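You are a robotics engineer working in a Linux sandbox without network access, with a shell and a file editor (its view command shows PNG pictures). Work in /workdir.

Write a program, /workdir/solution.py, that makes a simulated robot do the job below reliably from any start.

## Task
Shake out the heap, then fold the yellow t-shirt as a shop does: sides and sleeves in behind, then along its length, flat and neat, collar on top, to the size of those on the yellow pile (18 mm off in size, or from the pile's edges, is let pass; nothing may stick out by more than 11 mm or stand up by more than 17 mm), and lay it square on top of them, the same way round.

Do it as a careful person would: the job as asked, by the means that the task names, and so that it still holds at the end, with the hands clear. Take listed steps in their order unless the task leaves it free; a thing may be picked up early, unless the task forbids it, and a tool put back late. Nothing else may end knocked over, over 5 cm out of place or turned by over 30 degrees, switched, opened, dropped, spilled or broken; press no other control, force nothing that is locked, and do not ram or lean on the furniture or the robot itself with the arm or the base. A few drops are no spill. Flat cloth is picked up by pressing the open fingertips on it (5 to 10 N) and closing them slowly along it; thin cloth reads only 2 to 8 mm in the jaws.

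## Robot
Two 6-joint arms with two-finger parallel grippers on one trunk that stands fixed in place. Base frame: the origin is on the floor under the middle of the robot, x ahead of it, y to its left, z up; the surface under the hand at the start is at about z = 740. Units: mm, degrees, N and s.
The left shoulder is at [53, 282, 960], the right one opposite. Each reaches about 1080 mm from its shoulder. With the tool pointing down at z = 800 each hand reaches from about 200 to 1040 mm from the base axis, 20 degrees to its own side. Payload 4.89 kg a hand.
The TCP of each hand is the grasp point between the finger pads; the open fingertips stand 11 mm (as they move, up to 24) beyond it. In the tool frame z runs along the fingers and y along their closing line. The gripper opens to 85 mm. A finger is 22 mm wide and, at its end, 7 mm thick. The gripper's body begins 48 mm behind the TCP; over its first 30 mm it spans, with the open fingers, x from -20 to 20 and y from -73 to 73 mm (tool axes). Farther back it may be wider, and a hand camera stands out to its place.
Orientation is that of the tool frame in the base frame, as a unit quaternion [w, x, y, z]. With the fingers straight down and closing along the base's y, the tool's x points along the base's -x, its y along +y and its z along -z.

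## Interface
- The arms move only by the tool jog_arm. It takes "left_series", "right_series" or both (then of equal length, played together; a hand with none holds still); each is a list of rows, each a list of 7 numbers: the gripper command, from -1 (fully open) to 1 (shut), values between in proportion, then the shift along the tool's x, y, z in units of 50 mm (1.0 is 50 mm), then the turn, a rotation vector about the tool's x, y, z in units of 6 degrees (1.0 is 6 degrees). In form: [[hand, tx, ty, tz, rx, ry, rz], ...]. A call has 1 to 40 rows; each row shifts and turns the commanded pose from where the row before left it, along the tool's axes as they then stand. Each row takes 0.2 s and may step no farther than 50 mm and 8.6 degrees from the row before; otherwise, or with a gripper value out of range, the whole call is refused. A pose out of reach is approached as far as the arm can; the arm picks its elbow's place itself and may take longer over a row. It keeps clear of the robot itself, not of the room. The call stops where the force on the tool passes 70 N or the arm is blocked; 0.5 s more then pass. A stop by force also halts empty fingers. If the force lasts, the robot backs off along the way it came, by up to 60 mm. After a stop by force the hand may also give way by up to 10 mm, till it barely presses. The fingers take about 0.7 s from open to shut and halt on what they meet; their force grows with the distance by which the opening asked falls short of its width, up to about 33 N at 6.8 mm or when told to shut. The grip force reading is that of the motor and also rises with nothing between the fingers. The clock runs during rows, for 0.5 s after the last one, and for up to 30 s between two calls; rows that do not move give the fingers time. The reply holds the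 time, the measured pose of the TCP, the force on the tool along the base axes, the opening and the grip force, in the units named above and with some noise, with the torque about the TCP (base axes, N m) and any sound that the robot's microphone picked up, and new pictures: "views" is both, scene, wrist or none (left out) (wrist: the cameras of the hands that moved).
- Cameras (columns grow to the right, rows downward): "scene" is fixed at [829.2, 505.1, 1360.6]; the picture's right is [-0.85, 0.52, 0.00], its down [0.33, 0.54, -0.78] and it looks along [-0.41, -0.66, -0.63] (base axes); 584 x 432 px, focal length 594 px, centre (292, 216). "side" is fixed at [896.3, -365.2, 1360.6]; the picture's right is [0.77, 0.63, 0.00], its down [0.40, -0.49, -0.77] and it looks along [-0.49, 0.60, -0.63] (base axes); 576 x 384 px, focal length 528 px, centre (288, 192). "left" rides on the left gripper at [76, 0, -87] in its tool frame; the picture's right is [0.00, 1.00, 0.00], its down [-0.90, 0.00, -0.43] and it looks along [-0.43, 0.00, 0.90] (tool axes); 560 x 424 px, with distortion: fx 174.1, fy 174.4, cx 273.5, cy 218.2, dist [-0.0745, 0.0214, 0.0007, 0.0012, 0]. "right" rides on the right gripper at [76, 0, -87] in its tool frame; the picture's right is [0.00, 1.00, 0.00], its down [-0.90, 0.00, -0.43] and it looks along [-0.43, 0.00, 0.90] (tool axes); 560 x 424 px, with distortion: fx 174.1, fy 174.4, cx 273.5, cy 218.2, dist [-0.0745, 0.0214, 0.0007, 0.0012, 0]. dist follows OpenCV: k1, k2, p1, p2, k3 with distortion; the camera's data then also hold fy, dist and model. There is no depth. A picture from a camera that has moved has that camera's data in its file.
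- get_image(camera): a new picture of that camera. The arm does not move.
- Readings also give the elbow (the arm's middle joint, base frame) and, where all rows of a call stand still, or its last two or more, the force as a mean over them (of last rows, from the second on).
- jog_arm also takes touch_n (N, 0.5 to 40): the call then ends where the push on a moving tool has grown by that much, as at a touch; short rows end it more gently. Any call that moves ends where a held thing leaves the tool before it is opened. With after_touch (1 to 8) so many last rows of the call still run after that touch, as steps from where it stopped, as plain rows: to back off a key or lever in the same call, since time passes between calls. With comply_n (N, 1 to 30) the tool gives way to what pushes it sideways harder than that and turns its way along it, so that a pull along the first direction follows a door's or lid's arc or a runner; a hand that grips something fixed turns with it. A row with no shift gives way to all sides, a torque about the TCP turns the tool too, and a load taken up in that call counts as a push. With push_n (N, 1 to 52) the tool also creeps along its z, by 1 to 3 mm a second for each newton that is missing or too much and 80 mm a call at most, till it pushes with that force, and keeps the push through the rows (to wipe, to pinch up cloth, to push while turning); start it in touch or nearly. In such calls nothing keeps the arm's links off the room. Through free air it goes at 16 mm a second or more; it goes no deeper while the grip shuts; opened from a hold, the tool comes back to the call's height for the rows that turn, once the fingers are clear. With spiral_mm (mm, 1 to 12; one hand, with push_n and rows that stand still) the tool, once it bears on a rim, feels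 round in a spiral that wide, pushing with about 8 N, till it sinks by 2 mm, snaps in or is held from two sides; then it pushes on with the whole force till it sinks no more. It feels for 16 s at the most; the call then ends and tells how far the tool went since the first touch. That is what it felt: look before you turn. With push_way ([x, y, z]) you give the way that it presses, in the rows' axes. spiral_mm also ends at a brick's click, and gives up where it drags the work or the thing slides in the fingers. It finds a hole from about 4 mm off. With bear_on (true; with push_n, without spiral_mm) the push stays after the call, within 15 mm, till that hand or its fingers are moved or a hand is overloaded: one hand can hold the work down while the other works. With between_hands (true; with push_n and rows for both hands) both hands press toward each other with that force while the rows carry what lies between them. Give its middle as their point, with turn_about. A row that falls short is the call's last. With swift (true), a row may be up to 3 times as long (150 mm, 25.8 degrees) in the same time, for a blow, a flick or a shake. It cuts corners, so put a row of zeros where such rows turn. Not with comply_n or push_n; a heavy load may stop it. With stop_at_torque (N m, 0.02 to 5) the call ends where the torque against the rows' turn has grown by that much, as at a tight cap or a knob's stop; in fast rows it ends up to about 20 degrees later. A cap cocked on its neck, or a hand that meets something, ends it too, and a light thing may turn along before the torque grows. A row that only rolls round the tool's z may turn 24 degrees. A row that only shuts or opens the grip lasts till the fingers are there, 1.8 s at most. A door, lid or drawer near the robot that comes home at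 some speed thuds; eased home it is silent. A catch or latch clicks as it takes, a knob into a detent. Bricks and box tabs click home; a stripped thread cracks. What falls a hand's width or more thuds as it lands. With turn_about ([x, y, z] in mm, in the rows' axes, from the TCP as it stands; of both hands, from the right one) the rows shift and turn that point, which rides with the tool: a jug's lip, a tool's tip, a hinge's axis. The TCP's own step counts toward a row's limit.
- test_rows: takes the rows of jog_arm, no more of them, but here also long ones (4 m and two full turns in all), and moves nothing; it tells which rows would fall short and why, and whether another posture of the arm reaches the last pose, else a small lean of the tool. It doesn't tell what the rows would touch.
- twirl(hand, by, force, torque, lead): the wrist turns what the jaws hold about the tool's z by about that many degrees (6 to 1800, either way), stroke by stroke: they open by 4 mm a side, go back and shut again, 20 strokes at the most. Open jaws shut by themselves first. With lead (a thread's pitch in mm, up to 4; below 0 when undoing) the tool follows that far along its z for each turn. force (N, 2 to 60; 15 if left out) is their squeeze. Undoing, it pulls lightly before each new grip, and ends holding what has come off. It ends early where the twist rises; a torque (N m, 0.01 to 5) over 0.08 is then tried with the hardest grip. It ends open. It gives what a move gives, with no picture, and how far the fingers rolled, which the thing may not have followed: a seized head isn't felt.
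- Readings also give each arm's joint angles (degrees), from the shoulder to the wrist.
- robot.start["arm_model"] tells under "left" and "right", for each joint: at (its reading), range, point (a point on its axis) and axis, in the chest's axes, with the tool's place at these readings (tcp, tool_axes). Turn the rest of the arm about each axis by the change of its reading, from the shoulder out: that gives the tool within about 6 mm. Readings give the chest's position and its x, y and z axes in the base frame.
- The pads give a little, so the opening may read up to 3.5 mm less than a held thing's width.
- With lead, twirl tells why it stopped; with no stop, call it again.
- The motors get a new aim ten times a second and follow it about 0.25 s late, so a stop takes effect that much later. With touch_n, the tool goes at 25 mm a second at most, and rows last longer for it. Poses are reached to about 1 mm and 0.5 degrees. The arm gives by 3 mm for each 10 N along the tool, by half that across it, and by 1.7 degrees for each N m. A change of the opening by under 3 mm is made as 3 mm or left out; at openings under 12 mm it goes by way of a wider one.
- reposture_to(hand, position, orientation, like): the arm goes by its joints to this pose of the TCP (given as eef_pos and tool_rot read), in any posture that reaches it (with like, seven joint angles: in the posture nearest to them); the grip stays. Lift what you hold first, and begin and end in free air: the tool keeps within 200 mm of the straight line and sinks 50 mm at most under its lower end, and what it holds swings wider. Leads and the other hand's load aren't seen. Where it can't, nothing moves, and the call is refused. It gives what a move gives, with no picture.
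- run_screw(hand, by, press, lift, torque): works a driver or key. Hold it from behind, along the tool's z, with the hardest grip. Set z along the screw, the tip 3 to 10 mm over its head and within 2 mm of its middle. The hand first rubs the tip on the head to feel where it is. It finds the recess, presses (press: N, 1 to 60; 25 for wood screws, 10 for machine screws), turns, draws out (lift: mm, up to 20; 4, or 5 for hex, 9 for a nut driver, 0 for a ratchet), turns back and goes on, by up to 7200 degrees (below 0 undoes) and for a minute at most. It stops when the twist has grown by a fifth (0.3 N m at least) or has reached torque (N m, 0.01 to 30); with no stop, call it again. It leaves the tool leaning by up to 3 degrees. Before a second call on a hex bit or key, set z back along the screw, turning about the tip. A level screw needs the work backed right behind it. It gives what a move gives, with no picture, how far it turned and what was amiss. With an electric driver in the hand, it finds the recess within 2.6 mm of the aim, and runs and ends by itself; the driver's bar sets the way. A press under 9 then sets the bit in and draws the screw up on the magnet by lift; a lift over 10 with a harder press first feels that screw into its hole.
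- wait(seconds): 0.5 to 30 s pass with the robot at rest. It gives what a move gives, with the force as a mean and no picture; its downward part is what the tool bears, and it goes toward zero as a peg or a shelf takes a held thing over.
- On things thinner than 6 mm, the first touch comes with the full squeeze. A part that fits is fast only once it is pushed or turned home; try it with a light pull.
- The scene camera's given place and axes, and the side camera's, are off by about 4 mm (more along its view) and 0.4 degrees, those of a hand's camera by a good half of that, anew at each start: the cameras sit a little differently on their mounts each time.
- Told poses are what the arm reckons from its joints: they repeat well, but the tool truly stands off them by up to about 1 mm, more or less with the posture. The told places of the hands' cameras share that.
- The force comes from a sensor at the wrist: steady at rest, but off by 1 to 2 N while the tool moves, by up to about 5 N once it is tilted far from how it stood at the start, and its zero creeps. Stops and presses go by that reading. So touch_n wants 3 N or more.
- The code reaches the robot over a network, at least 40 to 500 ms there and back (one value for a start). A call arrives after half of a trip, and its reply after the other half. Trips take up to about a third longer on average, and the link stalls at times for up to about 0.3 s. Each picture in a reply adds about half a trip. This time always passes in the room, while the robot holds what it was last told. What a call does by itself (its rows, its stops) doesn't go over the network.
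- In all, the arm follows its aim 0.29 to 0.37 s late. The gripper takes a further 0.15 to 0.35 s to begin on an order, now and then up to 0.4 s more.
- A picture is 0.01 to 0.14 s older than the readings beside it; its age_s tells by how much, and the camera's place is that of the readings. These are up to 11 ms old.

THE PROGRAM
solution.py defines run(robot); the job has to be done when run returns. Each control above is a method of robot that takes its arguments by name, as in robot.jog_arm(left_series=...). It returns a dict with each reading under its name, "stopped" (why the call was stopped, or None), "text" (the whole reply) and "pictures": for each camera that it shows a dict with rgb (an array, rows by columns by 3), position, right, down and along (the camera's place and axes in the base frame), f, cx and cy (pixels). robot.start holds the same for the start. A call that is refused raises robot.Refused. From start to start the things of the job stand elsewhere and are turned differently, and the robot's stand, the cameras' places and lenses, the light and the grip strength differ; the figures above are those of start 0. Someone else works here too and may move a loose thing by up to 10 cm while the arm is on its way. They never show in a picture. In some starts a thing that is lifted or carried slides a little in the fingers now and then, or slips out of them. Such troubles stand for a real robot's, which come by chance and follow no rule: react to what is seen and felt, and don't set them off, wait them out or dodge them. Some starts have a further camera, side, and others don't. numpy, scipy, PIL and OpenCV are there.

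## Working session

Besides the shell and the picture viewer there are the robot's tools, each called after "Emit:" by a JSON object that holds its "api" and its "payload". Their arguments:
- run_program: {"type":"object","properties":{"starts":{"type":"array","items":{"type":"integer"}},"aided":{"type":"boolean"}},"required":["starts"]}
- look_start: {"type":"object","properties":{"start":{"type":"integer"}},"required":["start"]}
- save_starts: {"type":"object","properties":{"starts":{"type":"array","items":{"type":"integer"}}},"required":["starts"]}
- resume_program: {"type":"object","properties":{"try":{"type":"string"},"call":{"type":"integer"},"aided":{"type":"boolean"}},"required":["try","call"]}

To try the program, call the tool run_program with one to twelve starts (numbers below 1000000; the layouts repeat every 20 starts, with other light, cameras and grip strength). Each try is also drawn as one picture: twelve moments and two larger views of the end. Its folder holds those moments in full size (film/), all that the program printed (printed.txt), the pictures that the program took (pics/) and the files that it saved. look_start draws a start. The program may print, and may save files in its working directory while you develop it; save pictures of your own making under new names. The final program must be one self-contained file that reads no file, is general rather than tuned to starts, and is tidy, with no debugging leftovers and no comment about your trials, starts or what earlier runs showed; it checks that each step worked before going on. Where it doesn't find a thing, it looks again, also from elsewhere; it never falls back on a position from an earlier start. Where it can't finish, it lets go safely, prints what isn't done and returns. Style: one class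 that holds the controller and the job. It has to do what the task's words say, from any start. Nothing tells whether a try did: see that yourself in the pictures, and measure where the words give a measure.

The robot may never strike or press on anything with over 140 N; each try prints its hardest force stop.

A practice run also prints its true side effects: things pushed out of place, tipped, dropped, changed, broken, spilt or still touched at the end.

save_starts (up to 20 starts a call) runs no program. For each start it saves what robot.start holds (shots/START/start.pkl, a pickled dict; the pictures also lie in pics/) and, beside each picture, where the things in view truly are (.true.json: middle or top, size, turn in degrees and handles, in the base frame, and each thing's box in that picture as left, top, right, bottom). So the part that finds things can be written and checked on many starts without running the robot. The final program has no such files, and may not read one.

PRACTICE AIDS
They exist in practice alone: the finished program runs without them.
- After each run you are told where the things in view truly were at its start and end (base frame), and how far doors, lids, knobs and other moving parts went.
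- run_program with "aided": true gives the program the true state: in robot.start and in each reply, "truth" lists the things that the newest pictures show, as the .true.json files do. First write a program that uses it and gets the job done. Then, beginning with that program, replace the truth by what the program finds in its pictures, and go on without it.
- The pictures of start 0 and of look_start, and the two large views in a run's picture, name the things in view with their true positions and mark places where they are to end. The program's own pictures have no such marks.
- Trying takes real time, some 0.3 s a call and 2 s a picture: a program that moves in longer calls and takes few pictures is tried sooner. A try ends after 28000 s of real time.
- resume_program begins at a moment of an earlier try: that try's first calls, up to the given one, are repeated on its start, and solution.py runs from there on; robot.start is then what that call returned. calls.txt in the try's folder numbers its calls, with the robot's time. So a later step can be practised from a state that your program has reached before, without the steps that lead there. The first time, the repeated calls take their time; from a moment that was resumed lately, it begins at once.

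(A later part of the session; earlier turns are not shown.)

Emit:
{"api": "run_program", "payload": {"starts": [100,101,105,106,107,111,112,117,114,102,113,104], "aided": true}}

```text
start 100: the program ran to its end; ended at 450 s after 129 calls; force stops 0; side effects: none; picture: runs/027_start100/film.png
truly, at the start (base frame, mm): yellow t-shirt middle [477.0, 110.0, 775.0], its own corners (two of the hem, then the upper outer ends) [[396.0, 115.0, 742.0], [472.0, 133.0, 741.0], [494.0, 12.0, 741.0], [416.0, 183.0, 744.0]], the middle of its top edge [568.0, 57.0, 741.0], 17% lying open; folded yellow t-shirt middle [452.0, -319.0, 775.0], turned -102.0 degrees; folded yellow t-shirt middle [462.0, -322.0, 754.0], turned -105.0 degrees; t-shirt tray middle [458.0, -317.0, 746.0], turned -103.0 degrees
truly, at the end (base frame, mm): yellow t-shirt middle [428.0, -312.0, 797.0], its own corners (two of the hem, then the upper outer ends) [[521.0, -290.0, 787.0], [495.0, -393.0, 789.0], [462.0, -310.0, 801.0], [435.0, -345.0, 800.0]], the middle of its top edge [564.0, -344.0, 787.0], 30% lying open; folded yellow t-shirt middle [446.0, -317.0, 775.0], turned -101.0 degrees; folded yellow t-shirt middle [456.0, -321.0, 754.0], turned -104.0 degrees; t-shirt tray middle [457.0, -317.0, 746.0], turned -103.0 degrees
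The shirt lies folded on the pile.

start 101: the program ran to its end; ended at 529 s after 143 calls; force stops 0; side effects: none; picture: runs/027_start101/film.png
truly, at the start (base frame, mm): yellow t-shirt middle [477.0, 60.0, 775.0], its own corners (two of the hem, then the upper outer ends) [[396.0, 65.0, 742.0], [472.0, 83.0, 741.0], [494.0, -38.0, 741.0], [416.0, 133.0, 744.0]], the middle of its top edge [568.0, 7.0, 741.0], 17% lying open; folded yellow t-shirt middle [464.0, -292.0, 775.0], turned -114.0 degrees; folded yellow t-shirt middle [474.0, -288.0, 754.0], turned -116.0 degrees; t-shirt tray middle [470.0, -292.0, 746.0], turned -115.0 degrees
truly, at the end (base frame, mm): yellow t-shirt middle [446.0, -285.0, 796.0], its own corners (two of the hem, then the upper outer ends) [[569.0, -278.0, 790.0], [492.0, -388.0, 788.0], [483.0, -285.0, 791.0], [448.0, -315.0, 800.0]], the middle of its top edge [563.0, -343.0, 787.0], 30% lying open; folded yellow t-shirt middle [459.0, -290.0, 775.0], turned -113.0 degrees; folded yellow t-shirt middle [469.0, -286.0, 754.0], turned -116.0 degrees; t-shirt tray middle [470.0, -292.0, 746.0], turned -115.0 degrees
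The shirt lies folded on the pile.

start 105: the program ran to its end; ended at 324 s after 86 calls; force stops 0; side effects: none; picture: runs/027_start105/film.png
truly, at the start (base frame, mm): yellow t-shirt middle [577.0, 160.0, 775.0], its own corners (two of the hem, then the upper outer ends) [[496.0, 165.0, 742.0], [572.0, 183.0, 741.0], [594.0, 62.0, 741.0], [516.0, 233.0, 744.0]], the middle of its top edge [668.0, 107.0, 741.0], 17% lying open; folded yellow t-shirt middle [536.0, -289.0, 775.0], turned -80.0 degrees; folded yellow t-shirt middle [547.0, -277.0, 754.0], turned -83.0 degrees; t-shirt tray middle [541.0, -286.0, 746.0], turned -82.0 degrees
truly, at the end (base frame, mm): yellow t-shirt middle [526.0, -295.0, 795.0], its own corners (two of the hem, then the upper outer ends) [[607.0, -203.0, 789.0], [613.0, -378.0, 787.0], [559.0, -284.0, 790.0], [588.0, -315.0, 797.0]], the middle of its top edge [663.0, -289.0, 778.0], 32% lying open; folded yellow t-shirt middle [535.0, -290.0, 775.0], turned -80.0 degrees; folded yellow t-shirt middle [546.0, -277.0, 754.0], turned -83.0 degrees; t-shirt tray middle [541.0, -286.0, 746.0], turned -82.0 degrees
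The shirt lies folded on the pile.

start 106: the program ran to its end; ended at 338 s after 86 calls; force stops 0; side effects: none; picture: runs/027_start106/film.png
truly, at the start (base frame, mm): yellow t-shirt middle [577.0, 60.0, 775.0], its own corners (two of the hem, then the upper outer ends) [[496.0, 65.0, 742.0], [572.0, 83.0, 741.0], [594.0, -38.0, 741.0], [516.0, 133.0, 744.0]], the middle of its top edge [668.0, 7.0, 741.0], 17% lying open; folded yellow t-shirt middle [562.0, -319.0, 775.0], turned -69.0 degrees; folded yellow t-shirt middle [571.0, -308.0, 754.0], turned -71.0 degrees; t-shirt tray middle [566.0, -315.0, 746.0], turned -70.0 degrees
truly, at the end (base frame, mm): yellow t-shirt middle [545.0, -325.0, 795.0], its own corners (two of the hem, then the upper outer ends) [[605.0, -225.0, 790.0], [655.0, -361.0, 789.0], [588.0, -300.0, 791.0], [590.0, -341.0, 802.0]], the middle of its top edge [677.0, -282.0, 786.0], 32% lying open; folded yellow t-shirt middle [562.0, -319.0, 775.0], turned -69.0 degrees; folded yellow t-shirt middle [571.0, -308.0, 754.0], turned -71.0 degrees; t-shirt tray middle [566.0, -315.0, 746.0], turned -70.0 degrees
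The shirt lies folded on the pile.

start 107: the program ran to its end; ended at 337 s after 94 calls; force stops 0; side effects: none; picture: runs/027_start107/film.png
truly, at the start (base frame, mm): yellow t-shirt middle [509.0, 40.0, 775.0], its own corners (two of the hem, then the upper outer ends) [[590.0, 35.0, 742.0], [514.0, 17.0, 741.0], [492.0, 138.0, 741.0], [570.0, -33.0, 744.0]], the middle of its top edge [418.0, 93.0, 741.0], 17% lying open; folded yellow t-shirt middle [487.0, -304.0, 775.0], turned -105.0 degrees; folded yellow t-shirt middle [497.0, -305.0, 754.0], turned -108.0 degrees; t-shirt tray middle [493.0, -303.0, 746.0], turned -107.0 degrees
truly, at the end (base frame, mm): yellow t-shirt middle [472.0, -299.0, 796.0], its own corners (two of the hem, then the upper outer ends) [[578.0, -246.0, 788.0], [525.0, -391.0, 798.0], [512.0, -298.0, 800.0], [507.0, -339.0, 801.0]], the middle of its top edge [598.0, -334.0, 787.0], 30% lying open; folded yellow t-shirt middle [486.0, -304.0, 775.0], turned -105.0 degrees; folded yellow t-shirt middle [495.0, -304.0, 754.0], turned -108.0 degrees; t-shirt tray middle [493.0, -303.0, 746.0], turned -107.0 degrees
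The shirt lies folded on the pile.

start 111: the program ran to its end; ended at 602 s after 162 calls; force stops 0; side effects: none; picture: runs/027_start111/film.png
truly, at the start (base frame, mm): yellow t-shirt middle [459.0, 40.0, 775.0], its own corners (two of the hem, then the upper outer ends) [[540.0, 35.0, 742.0], [464.0, 17.0, 741.0], [442.0, 138.0, 741.0], [520.0, -33.0, 744.0]], the middle of its top edge [368.0, 93.0, 741.0], 17% lying open; folded yellow t-shirt middle [436.0, -336.0, 775.0], turned -74.0 degrees; folded yellow t-shirt middle [445.0, -323.0, 754.0], turned -77.0 degrees; t-shirt tray middle [440.0, -332.0, 746.0], turned -76.0 degrees
truly, at the end (base frame, mm): yellow t-shirt middle [422.0, -348.0, 796.0], its own corners (two of the hem, then the upper outer ends) [[483.0, -265.0, 791.0], [513.0, -411.0, 794.0], [475.0, -322.0, 791.0], [450.0, -372.0, 805.0]], the middle of its top edge [556.0, -317.0, 774.0], 30% lying open; folded yellow t-shirt middle [428.0, -338.0, 775.0], turned -74.0 degrees; folded yellow t-shirt middle [438.0, -325.0, 754.0], turned -76.0 degrees; t-shirt tray middle [440.0, -332.0, 746.0], turned -76.0 degrees
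The shirt lies folded on the pile.
CAP dev cap

start 112: the program ran to its end; ended at 605 s after 150 calls; force stops 0; side effects: none; picture: runs/027_start112/film.png
truly, at the start (base frame, mm): yellow t-shirt middle [509.0, 40.0, 775.0], its own corners (two of the hem, then the upper outer ends) [[590.0, 35.0, 742.0], [514.0, 17.0, 741.0], [492.0, 138.0, 741.0], [570.0, -33.0, 744.0]], the middle of its top edge [418.0, 93.0, 741.0], 17% lying open; folded yellow t-shirt middle [509.0, -353.0, 775.0], turned -77.0 degrees; folded yellow t-shirt middle [519.0, -341.0, 754.0], turned -80.0 degrees; t-shirt tray middle [513.0, -349.0, 746.0], turned -78.0 degrees
truly, at the end (base frame, mm): yellow t-shirt middle [494.0, -355.0, 797.0], its own corners (two of the hem, then the upper outer ends) [[574.0, -264.0, 787.0], [597.0, -392.0, 794.0], [523.0, -323.0, 797.0], [536.0, -372.0, 805.0]], the middle of its top edge [625.0, -320.0, 784.0], 30% lying open; folded yellow t-shirt middle [508.0, -353.0, 775.0], turned -77.0 degrees; folded yellow t-shirt middle [518.0, -341.0, 754.0], turned -80.0 degrees; t-shirt tray middle [513.0, -349.0, 746.0], turned -78.0 degrees
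CAP dev cap

start 117: the program ran to its end; ended at 366 s after 106 calls; force stops 0; side effects: none; picture: runs/027_start117/film.png
truly, at the start (base frame, mm): yellow t-shirt middle [459.0, 90.0, 775.0], its own corners (two of the hem, then the upper outer ends) [[540.0, 85.0, 742.0], [464.0, 67.0, 741.0], [442.0, 188.0, 741.0], [520.0, 17.0, 744.0]], the middle of its top edge [368.0, 143.0, 741.0], 17% lying open; folded yellow t-shirt middle [465.0, -268.0, 775.0], turned -83.0 degrees; folded yellow t-shirt middle [477.0, -258.0, 754.0], turned -85.0 degrees; t-shirt tray middle [470.0, -265.0, 746.0], turned -84.0 degrees
truly, at the end (base frame, mm): yellow t-shirt middle [446.0, -269.0, 796.0], its own corners (two of the hem, then the upper outer ends) [[551.0, -187.0, 789.0], [534.0, -310.0, 795.0], [489.0, -230.0, 794.0], [473.0, -290.0, 795.0]], the middle of its top edge [576.0, -251.0, 787.0], 30% lying open; folded yellow t-shirt middle [464.0, -269.0, 775.0], turned -83.0 degrees; folded yellow t-shirt middle [476.0, -259.0, 754.0], turned -85.0 degrees; t-shirt tray middle [470.0, -265.0, 746.0], turned -84.0 degrees
The shirt lies folded on the pile.

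start 114: the program ran to its end; ended at 601 s after 168 calls; force stops 0; side effects: none; picture: runs/027_start114/film.png
truly, at the start (base frame, mm): yellow t-shirt middle [559.0, 140.0, 775.0], its own corners (two of the hem, then the upper outer ends) [[640.0, 135.0, 742.0], [564.0, 117.0, 741.0], [542.0, 238.0, 741.0], [620.0, 67.0, 744.0]], the middle of its top edge [468.0, 193.0, 741.0], 17% lying open; folded yellow t-shirt middle [555.0, -209.0, 775.0], turned -113.0 degrees; folded yellow t-shirt middle [565.0, -206.0, 754.0], turned -115.0 degrees; t-shirt tray middle [561.0, -209.0, 746.0], turned -114.0 degrees
truly, at the end (base frame, mm): yellow t-shirt middle [616.0, 195.0, 746.0], its own corners (two of the hem, then the upper outer ends) [[500.0, 423.0, 742.0], [761.0, 422.0, 745.0], [858.0, 57.0, 745.0], [345.0, 144.0, 742.0]], the middle of its top edge [587.0, -15.0, 746.0], 90% lying open
Beginning again: the shirt's edges do not meet those of the pile.
CAP dev cap

start 102: the program ran to its end; ended at 344 s after 97 calls; force stops 0; side effects: none; picture: runs/027_start102/film.png
truly, at the start (base frame, mm): yellow t-shirt middle [609.0, 140.0, 775.0], its own corners (two of the hem, then the upper outer ends) [[690.0, 135.0, 742.0], [614.0, 117.0, 741.0], [592.0, 238.0, 741.0], [670.0, 67.0, 744.0]], the middle of its top edge [518.0, 193.0, 741.0], 17% lying open; folded yellow t-shirt middle [607.0, -213.0, 775.0], turned -110.0 degrees; folded yellow t-shirt middle [617.0, -211.0, 754.0], turned -112.0 degrees; t-shirt tray middle [613.0, -212.0, 746.0], turned -111.0 degrees
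truly, at the end (base frame, mm): yellow t-shirt middle [588.0, -205.0, 797.0], its own corners (two of the hem, then the upper outer ends) [[696.0, -167.0, 787.0], [650.0, -289.0, 788.0], [635.0, -183.0, 791.0], [602.0, -238.0, 803.0]], the middle of its top edge [715.0, -247.0, 787.0], 30% lying open; folded yellow t-shirt middle [607.0, -213.0, 775.0], turned -110.0 degrees; folded yellow t-shirt middle [616.0, -211.0, 754.0], turned -112.0 degrees; t-shirt tray middle [613.0, -212.0, 746.0], turned -111.0 degrees
The shirt lies folded on the pile.

start 113: the program ran to its end; ended at 305 s after 88 calls; force stops 0; side effects: none; picture: runs/027_start113/film.png
truly, at the start (base frame, mm): yellow t-shirt middle [559.0, 140.0, 775.0], its own corners (two of the hem, then the upper outer ends) [[640.0, 135.0, 742.0], [564.0, 117.0, 741.0], [542.0, 238.0, 741.0], [620.0, 67.0, 744.0]], the middle of its top edge [468.0, 193.0, 741.0], 17% lying open; folded yellow t-shirt middle [562.0, -200.0, 775.0], turned -98.0 degrees; folded yellow t-shirt middle [571.0, -204.0, 754.0], turned -101.0 degrees; t-shirt tray middle [567.0, -198.0, 746.0], turned -99.0 degrees
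truly, at the end (base frame, mm): yellow t-shirt middle [540.0, -193.0, 796.0], its own corners (two of the hem, then the upper outer ends) [[654.0, -141.0, 791.0], [599.0, -260.0, 794.0], [592.0, -177.0, 794.0], [576.0, -226.0, 803.0]], the middle of its top edge [674.0, -219.0, 787.0], 30% lying open; folded yellow t-shirt middle [559.0, -200.0, 775.0], turned -98.0 degrees; folded yellow t-shirt middle [568.0, -204.0, 754.0], turned -101.0 degrees; t-shirt tray middle [567.0, -198.0, 746.0], turned -99.0 degrees
The shirt lies folded on the pile.

start 104: the program ran to its end; ended at 602 s after 150 calls; force stops 0; side effects: none; picture: runs/027_start104/film.png
truly, at the start (base frame, mm): yellow t-shirt middle [577.0, 60.0, 775.0], its own corners (two of the hem, then the upper outer ends) [[496.0, 65.0, 742.0], [572.0, 83.0, 741.0], [594.0, -38.0, 741.0], [516.0, 133.0, 744.0]], the middle of its top edge [668.0, 7.0, 741.0], 17% lying open; folded yellow t-shirt middle [563.0, -413.0, 775.0], turned -83.0 degrees; folded yellow t-shirt middle [576.0, -403.0, 754.0], turned -86.0 degrees; t-shirt tray middle [569.0, -409.0, 746.0], turned -85.0 degrees
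truly, at the end (base frame, mm): yellow t-shirt middle [618.0, 130.0, 747.0], its own corners (two of the hem, then the upper outer ends) [[578.0, 384.0, 762.0], [668.0, 362.0, 756.0], [575.0, 20.0, 764.0], [630.0, 23.0, 751.0]], the middle of its top edge [610.0, -89.0, 743.0], 55% lying open; folded yellow t-shirt middle [576.0, -403.0, 754.0], turned -86.0 degrees; folded yellow t-shirt middle [563.0, -413.0, 775.0], turned -83.0 degrees
CAP dev cap
```

```bash
cd /workdir && python tools/brief.py $(ls runs | grep ^027_) 2>&1 | grep -v "ARCH tilt 50 lean 0\|^$" | sed 's/PRINT The shirt lies folded on the pile.//; s/HOLD {.*right.: \[[^,]*,[^,]*,[^,]*,\([^,]*\),[^}]*}/hold\1/' | awk '/o0\.[0-9]+ p[0-9]/{next} {print}' | tr -s ' ' | awk '{ if ($0 ~ /^ ?(SIDES|hold|ARCH|PACKET|EDGES|DONE|PATTED|END)/ || $0 ~ /folded top/) printf " |%s", $0; else printf "\n%s", $0 }' | cut -c1-620 | sed 's/\.0//g'
```

```text
## 027_start100
 12 c6 o0.17 fit0.24 dn 36 FAR p7.2/85.1
 86 c28 o0.34 fit0.39 dn 78 TRAIL t p7.7/3.5
 124 c37 o0.41 fit0.45 dn 57 FAR p4/85.1
 201 c59 o0.37 fit0.45 dn 42 TRAIL t p6.7/6.4
 236 c68 o0.87 fit0.91 dn -168 L482/475/478 W328/322 sl-1 slv2.2/0.3 [cs cs] t p3.2/4.5
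 267 c77 o0.89 fit0.89 UP -87 L469/460/458 W335/312 sl3 slv7.4/2.8 [cs --] t p2.9/3.5
 292 c84 o0.94 fit0.95 dn -90 L461/476/469 W327/344 sl4 slv6.9/6.3 [cs cs] READY fold_side | 328 c95 folded top 30 | SIDES width-pile 4 [[-1, 2, -1, -4, -14], [1, 1, -2, 3, -4]] slack 2.2 | hold -2 p7.7/4 | ARCH tilt 30 lean 10 room 28 stack | 355 c105 folded top 52 | PACKET L 231 W 217 out 3 pile 236 209 | hold 176 p10.9/7.2 | EDGES [[-1, -2], [7, 6]] logo 11 [ 7. -7.]
  |DONE t=416 top 39 | EDGES [[1, -2], [9, 7]] logo 0.99 [ 5. -6.] |PATTED Non top 37 |END t=450 top 37
## 027_start101
 13 c6 o0.17 fit0.24 dn 36 FAR p6.1/85.1
 88 c27 o0.69 fit0.70 dn 75 TRAIL t p7/6.4
 122 c34 o0.83 fit0.80 UP 93 L449/430/440 W320/289 sl-2 slv4.2/6.8 [cs cs] t t t p6.7/6.7
 155 c42 o0.89 fit0.84 UP 93 L461/438/455 W324/297 sl-5 slv8.6/6.5 [-s cs] t t p4.5/3.2
 184 c50 o0.91 fit0.88 dn 87 L479/436/457 W338/306 sl-1 slv8.7/7.2 [cs cs] T p5.1/3.5
 219 c59 o0.73 fit0.90 dn 0 L329/363/388 W352/344 sl26 slv0.9/10.2 [cs cs] t p3.8/3.5
 250 c67 o0.92 fit0.99 dn -90 L471/463/468 W350/348 sl-2 slv7.8/2.8 [cs cs] t p3.5/3.5
 277 c74 o0.95 fit0.97 UP -87 L457/479/470 W340/346 sl2 slv7.2/7.4 [cs cs] t p3.5/3.5
 306 c82 o0.95 fit0.95 dn -90 L466/481/473 W334/338 sl6 slv6.3/6.3 [cs c-] t p3.2/3.8
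 334 c90 o0.94 fit0.97 UP -90 L459/477/466 W338/344 sl3 slv6.7/7 [cs cs] t p4.8/3.5
 362 c98 o0.95 fit0.96 dn -93 L473/479/476 W335/345 sl3 slv6.3/6.7 [cs cs] READY fold_side | 399 c109 folded top 30 | SIDES width-pile 4 [[-2, 1, 1, 1, -2], [2, 2, -3, -3, -6]] slack 2.7 | hold -3 p6.4/6.7 | ARCH tilt 30 lean 10 room 36 stack | 429 c119 folded top 46 | PACKET L 231 W 215 out 2 pile 235 208 | hold 175 p9.6/7 | EDGES [[-9, -1], [4, 9]] logo 10 [ 6. -13.]
  |DONE t=491 top 36 | EDGES [[-6, -0], [4, 10]] logo 0.98 [ 3. -13.] |PATTED Non top 32 |END t=529 top 32
## 027_start102
 12 c6 o0.17 fit0.26 dn 18 FAR p6.8/85.2
 92 c28 o0.61 fit0.81 UP -3 [cs cs] t t p4/7.2
 131 c37 o0.82 fit0.93 dn -84 L422/450/440 W338/340 sl9 slv4.5/1.8 [cs cs] t p3.6/4.8
 160 c45 o0.97 fit0.98 UP -93 L469/475/476 W347/342 sl0 slv7.7/7 [cs cs] t p4.8/3.6
 186 c52 o0.98 fit0.97 dn -96 L475/474/476 W344/335 sl3 slv7.5/8 [cs cs] READY fold_side | 223 c63 folded top 29 | SIDES width-pile -1 [[-1, 0, 1, -4, -7], [0, -0, 0, -2, -5]] slack 1.5 | hold 42 p6.8/4.4 | ARCH tilt 30 lean 10 room 31 stack | 252 c73 folded top 42 | PACKET L 238 W 208 out 7 pile 235 207 | hold 175 p7.2/8 | EDGES [[1, 2], [5, 3]] logo 11 [ 13. -10.]
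  |DONE t=310 top 31 | EDGES [[-2, 3], [7, 3]] logo 11 [11. -9.] |PATTED Non top 30 |END t=344 top 30
## 027_start104
 15 c6 o0.17 fit0.24 dn 36 FAR p4.8/85.3
 100 c28 o0.46 fit0.57 dn 60 TRAIL t p3.6/7.1
 134 c37 o0.81 fit0.80 UP 0 L444/439/475 W346/341 sl-26 slv0.6/0.4 [-- -s] T FAR p5.7/84.8
 214 c58 o0.55 fit0.56 dn -63 TRAIL t p6.1/3.6
 253 c67 o0.83 fit0.83 UP -111 L383/452/410 W342/334 sl-2 slv7.5/2.9 [-s cs] t p6.7/6.3
 283 c75 o0.87 fit0.87 UP -81 L403/467/432 W341/333 sl-0 slv7.7/3.5 [-s c-] T FAR p4/84.8
 367 c96 o0.38 fit0.51 dn -51 TRAIL t p4.8/5.2
 405 c105 o0.7 fit0.77 UP 168 L475/430/416 W345/310 sl-9 slv0.4/0 [-- --] T FAR p4.8/84.8
 499 c126 o0.68 fit0.63 dn -69 TRAIL t p4.4/2.1
 538 c133 o0.91 fit0.96 UP -90 L458/468/460 W338/337 sl-1 slv7/2.2 [cs cs] t p3.1/4
 566 c140 o0.97 fit0.99 dn -93 L477/469/472 W345/342 sl-1 slv7.6/6.8 [cs cs] READY fold_side
 PRINT CAP dev cap |END t=602 top -15
## 027_start105
 14 c6 o0.17 fit0.26 dn 39 FAR p7.6/85.1
 96 c27 o0.67 fit0.68 dn 72 TRAIL t p3.2/3.2
 128 c34 o0.9 fit0.90 UP 96 L458/471/463 W333/315 sl-0 slv3.4/7.3 [cs cs] t t t p3.2/3.2
 155 c41 o0.98 fit0.98 dn 96 L472/474/470 W346/344 sl2 slv6.7/8.5 [cs cs] READY fold_side | 192 c52 folded top 30 | SIDES width-pile 1 [[-4, -1, 5, 7, 7], [1, 1, -2, -3, -8]] slack 1.3 | hold 3 p5.3/5.3 | ARCH tilt 18 lean 0 room 25 stack | 224 c62 folded top 48 | PACKET L 244 W 219 out 4 pile 241 213 | hold 2 p6.9/6.9 | EDGES [[2, 1], [3, 14]] logo 0.98 [ 27. -12.]
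  |DONE t=287 top 30 | EDGES [[1, 0], [5, 15]] logo 0.95 [ 26. -11.] |PATTED Non top 30 |END t=324 top 30
## 027_start106
 14 c6 o0.17 fit0.25 dn 39 FAR p6/85.2
 97 c27 o0.68 fit0.69 dn 69 TRAIL t p3.6/4.8
 133 c34 o0.89 fit0.91 UP 105 L453/471/456 W344/317 sl2 slv3.9/8 [-s cs] t t p4.4/3.6
 161 c41 o0.98 fit0.99 dn 93 L479/479/481 W351/344 sl1 slv7.8/8.4 [cs cs] READY fold_side | 200 c52 folded top 28 | SIDES width-pile -12 [[-3, 0, 3, 4, 8], [-1, 1, -1, 2, 3]] slack 1.3 | hold 2 p4.4/5.2 | ARCH tilt 18 lean 10 room 28 stack | 234 c62 folded top 47 | PACKET L 247 W 209 out 3 pile 240 213 | hold 2 p6.8/7.2 | EDGES [[3, 4], [9, 9]] logo 0.98 [18. -0.]
  |DONE t=299 top 31 | EDGES [[5, 4], [9, 9]] logo 0.96 [17. -1.] |PATTED Non top 28 |END t=338 top 28
## 027_start107
 12 c6 o0.17 fit0.27 dn -141 FAR p7.2/85.3
 90 c27 o0.72 fit0.91 UP 0 L366/384/377 W348/348 sl5 slv1.7/3.8 [cs cs] t t p3.6/6.5
 122 c35 o0.8 fit0.94 dn -87 L418/378/401 W347/350 sl-10 slv9.9/0.3 [cs cs] t p3.2/4
 149 c42 o0.97 fit0.99 UP -93 L470/476/473 W350/342 sl3 slv7.3/8.4 [cs cs] t p3.6/2.9
 178 c49 o0.97 fit10 dn -93 L481/471/477 W348/348 sl-1 slv8.2/6.9 [cs cs] READY fold_side | 215 c60 folded top 36 | SIDES width-pile -8 [[-6, 0, 6, 8, 8], [-2, 2, -0, 2, -1]] slack 1.4 | hold -1 p3.6/6.1 | ARCH tilt 30 lean 0 room 26 stack | 242 c70 folded top 39 | PACKET L 240 W 211 out 4 pile 238 209 | hold 178 p7.2/7.2 | EDGES [[-4, 5], [5, 3]] logo 0.95 [16. -7.]
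  |DONE t=302 top 32 | EDGES [[-1, 5], [6, 2]] logo 0.95 [14. -7.] |PATTED Non top 30 |END t=337 top 30
## 027_start111
 14 c6 o0.17 fit0.27 dn -144 FAR p6/85.3
 90 c28 o0.68 fit0.68 dn -72 TRAIL t p4.1/4.1
 125 c35 o0.92 fit0.97 UP -90 L456/468/457 W340/335 sl1 slv6.7/3.1 [cs cs] t p2.8/4.3
 152 c43 o0.96 fit0.99 dn -90 L474/472/473 W342/350 sl-1 slv6.9/5.8 [cs cs] t p3.2/4.1
 178 c50 o0.95 fit0.96 UP -87 L453/475/465 W331/337 sl1 slv7.1/5.8 [cs cs] t p3.2/3.6
 206 c58 o0.92 fit0.94 dn -90 L453/465/461 W324/340 sl6 slv6/5 [cs cs] t p4.1/4.1
 233 c66 o0.9 fit0.90 UP -87 L427/468/448 W316/337 sl9 slv6.7/6 [cs cs] t p3.2/4.1
 264 c74 o0.91 fit0.91 UP -84 L423/476/447 W331/337 sl5 slv6.7/7.2 [cs cs] t p3.6/5.2
 293 c82 o0.92 fit0.93 dn -93 L463/471/469 W328/337 sl4 slv4.4/4.7 [cs cs] t p3.6/3.2
 321 c90 o0.93 fit0.93 UP -90 L447/469/459 W328/332 sl3 slv6.5/6.7 [cs cs] T p3.2/6.9
 362 c99 o0.72 fit0.89 dn 3 L364/324/385 W345/344 sl-24 slv8.2/1 [cs cs] t p4.3/5.2
 393 c107 o0.82 fit0.94 UP -90 L418/356/392 W346/348 sl-16 slv13.9/0.6 [cs cs] t p2.8/4.3
 422 c115 o0.88 fit0.96 UP -87 L420/377/424 W348/345 sl-22 slv19.9/0.9 [cs cs] t p3.6/4.8
 450 c123 o0.97 fit0.98 dn -93 L474/468/472 W342/339 sl-1 slv6.6/7.1 [cs cs] READY fold_side | 488 c134 folded top 26 | SIDES width-pile -3 [[-3, 0, 3, 0, 1], [1, -0, -1, -2, -6]] slack 3.3 | hold -3 p3.6/6.9 | ARCH tilt 30 lean 0 room 24 stack | 517 c144 folded top 40 | PACKET L 239 W 205 out 2 pile 236 209 | hold 175 p7.1/7.6 | EDGES [[-6, -3], [9, 11]] logo 12 [26. -6.]
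  |DONE t=580 top 30
 PRINT CAP dev cap |END t=601 top 29
## 027_start112
 14 c6 o0.17 fit0.26 dn -147 FAR p6.5/85.3
 99 c27 o0.64 fit0.70 dn 9 TRAIL t p2.9/3.2
 134 c35 o0.9 fit0.92 UP -84 L457/469/460 W331/324 sl2 slv7.3/1.4 [-s c-] T FAR p4/85.3
 219 c56 o0.68 fit0.63 dn -75 TRAIL t p5.8/3.2
 255 c63 o0.87 fit0.90 UP -84 L449/461/452 W332/320 sl-3 slv5.2/1.8 [-s cs] t p4.3/6.1
 285 c70 o0.88 fit0.90 UP -81 L434/463/453 W333/332 sl-1 slv7/2 [-s cs] t p4/4.3
 314 c77 o0.91 fit0.94 UP -84 L457/463/458 W341/327 sl-3 slv7.7/2.4 [-s cs] t p4/4
 343 c84 o0.89 fit0.91 UP -84 L424/463/441 W346/331 sl-4 slv8.1/2.3 [-s cs] t p3.6/5
 374 c91 o0.88 fit0.89 UP -84 L416/460/434 W346/333 sl-3 slv8.2/2.4 [-s cs] T p5/3.2
 408 c100 o0.76 fit0.90 UP 0 L364/394/376 W350/352 sl8 slv2.4/4.8 [-s cs] t t p6.8/4.3
 438 c107 o0.89 fit0.96 dn 87 L400/445/442 W349/340 sl17 slv0.2/16.3 [cs cs] t t t p3.6/4.3
 466 c114 o0.98 fit0.99 UP 96 L472/471/472 W349/346 sl-0 slv6.4/7.6 [cs cs] t t t p3.2/3.6
 494 c121 o0.98 fit0.99 dn 96 L473/473/473 W347/340 sl-1 slv7.5/7.1 [cs cs] READY fold_side | 534 c132 folded top 35 | SIDES width-pile -0 [[0, 0, -0, -2, -4], [-1, -0, 2, 1, -2]] slack 3.6 | hold 6 p4/6.1 | ARCH tilt 18 lean 0 room 30 stack | 565 c142 folded top 44 | PACKET L 238 W 210 out 2 pile 235 208 | hold 7 p6.8/6.5
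 PRINT CAP dev cap |END t=605 top 32
## 027_start113
 12 c6 o0.17 fit0.26 dn -144 FAR p7.9/85.2
 85 c27 o0.64 fit0.65 dn -72 TRAIL t p2.4/3.1
 121 c35 o0.94 fit0.98 UP -84 L462/482/471 W342/343 sl3 slv6.9/3.6 [cs cs] t p5.3/4.3
 148 c43 o0.98 fit0.99 dn -93 L484/474/478 W344/340 sl-1 slv8.2/6.9 [cs cs] READY fold_side | 184 c54 folded top 27 | SIDES width-pile -6 [[-3, 0, 3, -1, -10], [-0, -1, 1, 2, 1]] slack 1.2 | hold 44 p6.7/4.1 | ARCH tilt 0 lean 15 room 21 stack | 212 c64 folded top 44 | PACKET L 240 W 218 out 4 pile 238 211 | hold 177 p7.7/7.2 | EDGES [[-2, 1], [10, 1]] logo 11 [13. -8.]
  |DONE t=271 top 31 | EDGES [[-2, 1], [10, 3]] logo 0.98 [13. -8.] |PATTED Non top 30 |END t=305 top 30
## 027_start114
 12 c6 o0.17 fit0.25 dn -144 FAR p8/85.2
 90 c27 o0.42 fit0.51 dn -45 TRAIL t p6/4.4
 123 c35 o0.91 fit0.94 UP -108 L439/479/455 W346/333 sl1 slv5.8/5.3 [-s cs] t p3.6/4.4
 149 c42 o0.93 fit0.93 UP -87 L448/483/459 W346/329 sl-1 slv7/7.6 [-s cs] t p4/3.6
 176 c49 o0.93 fit0.94 UP -87 L447/478/460 W346/331 sl1 slv7.2/7.3 [-s cs] t p4.4/4
 205 c57 o0.95 fit0.96 UP -87 L457/479/464 W345/332 sl2 slv7.3/7 [cs cs] t p2.4/3.2
 232 c65 o0.94 fit0.95 dn -90 L460/474/472 W338/332 sl0 slv7.3/6.6 [cs cs] READY fold_side | 267 c76 folded top 31 | SIDES width-pile 7 [[-2, 1, 1, -2, -6], [-2, 1, 1, 2, -6]] slack 1.8 | hold 46 p6/3.6 | ARCH tilt 30 lean 10 room 28 stack | 295 c86 folded top 55 | PACKET L 240 W 223 out 2 pile 238 210 | hold 182 p9.6/8.4 | EDGES [[-5, 1], [17, 12]] logo 0.98 [ 2. -11.]
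 PRINT Beginning again: the shirt's edges do not meet those of the pile. take_off_pile
 397 c115 o0.25 fit0.37 dn 78 FAR p4.8/85.2
 484 c136 o0.57 fit0.61 dn 24 TRAIL t p3.6/5.6
 519 c144 o0.89 fit0.93 dn -84 L454/471/458 W335/331 sl-1 slv6.2/2.6 [cs cs] t p3.2/4
 545 c152 o0.93 fit0.93 UP -87 L453/471/460 W336/327 sl1 slv7.4/6 [cs cs] t p3.6/4.8
 572 c160 o0.88 fit0.86 dn -84 L427/471/445 W345/329 sl-2 slv5.7/6.8 [c- cs] T t p4.4/2
 601 c168 o0.9 fit0.89 dn -93 L425/475/456 W316/338 sl9 slv5.9/6.8 [cs cs] T
 PRINT CAP dev cap |END t=601 top -12
## 027_start117
 13 c6 o0.17 fit0.27 dn -144 FAR p6.8/85.2
 88 c28 o0.64 fit0.80 UP 0 [cs cs] t t p5.6/5.6
 125 c37 o0.82 fit0.95 dn -87 L418/459/472 W349/348 sl23 slv0.9/6.8 [cs cs] t p4.4/5.2
 154 c46 o0.82 fit0.94 dn -87 L410/465/445 W345/348 sl15 slv1.1/5.1 [cs cs] t p4.4/3.6
 180 c54 o0.98 fit10 UP -90 L481/485/483 W350/341 sl2 slv7.4/8 [cs cs] t p3.2/4.8
 205 c61 o0.98 fit10 dn -93 L482/478/481 W349/347 sl0 slv7.3/7.3 [cs cs] READY fold_side | 242 c72 folded top 27 | SIDES width-pile 3 [[-3, -0, 4, -2, -5], [1, -2, 1, -2, -5]] slack 1.6 | hold -4 p6/6.4 | ARCH tilt 30 lean 0 room 25 stack | 270 c82 folded top 37 | PACKET L 237 W 213 out 3 pile 239 211 | hold 174 p8/7.6 | EDGES [[-5, 4], [9, 5]] logo 0.94 [11. 1.]
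  |DONE t=331 top 31 | EDGES [[-3, 4], [10, 5]] logo 0.94 [10. 2.] |PATTED Non top 29 |END t=366 top 29
```

```bash
cd /workdir && ls && wc -l src/main.py src/debug.py && ls runs | tail -30
```

```text
dev
pics
runs
shots
solution.py
src
start0
tmp
tools
 1024 src/main.py
  122 src/debug.py
 1146 total
025_start66
025_start67
025_start71
025_start73
025_start74
025_start76
026_start82
026_start83
026_start84
026_start88
026_start89
026_start90
026_start93
026_start94
026_start95
026_start96
026_start98
026_start99
027_start100
027_start101
027_start102
027_start104
027_start105
027_start106
027_start107
027_start111
027_start112
027_start113
027_start114
027_start117
```

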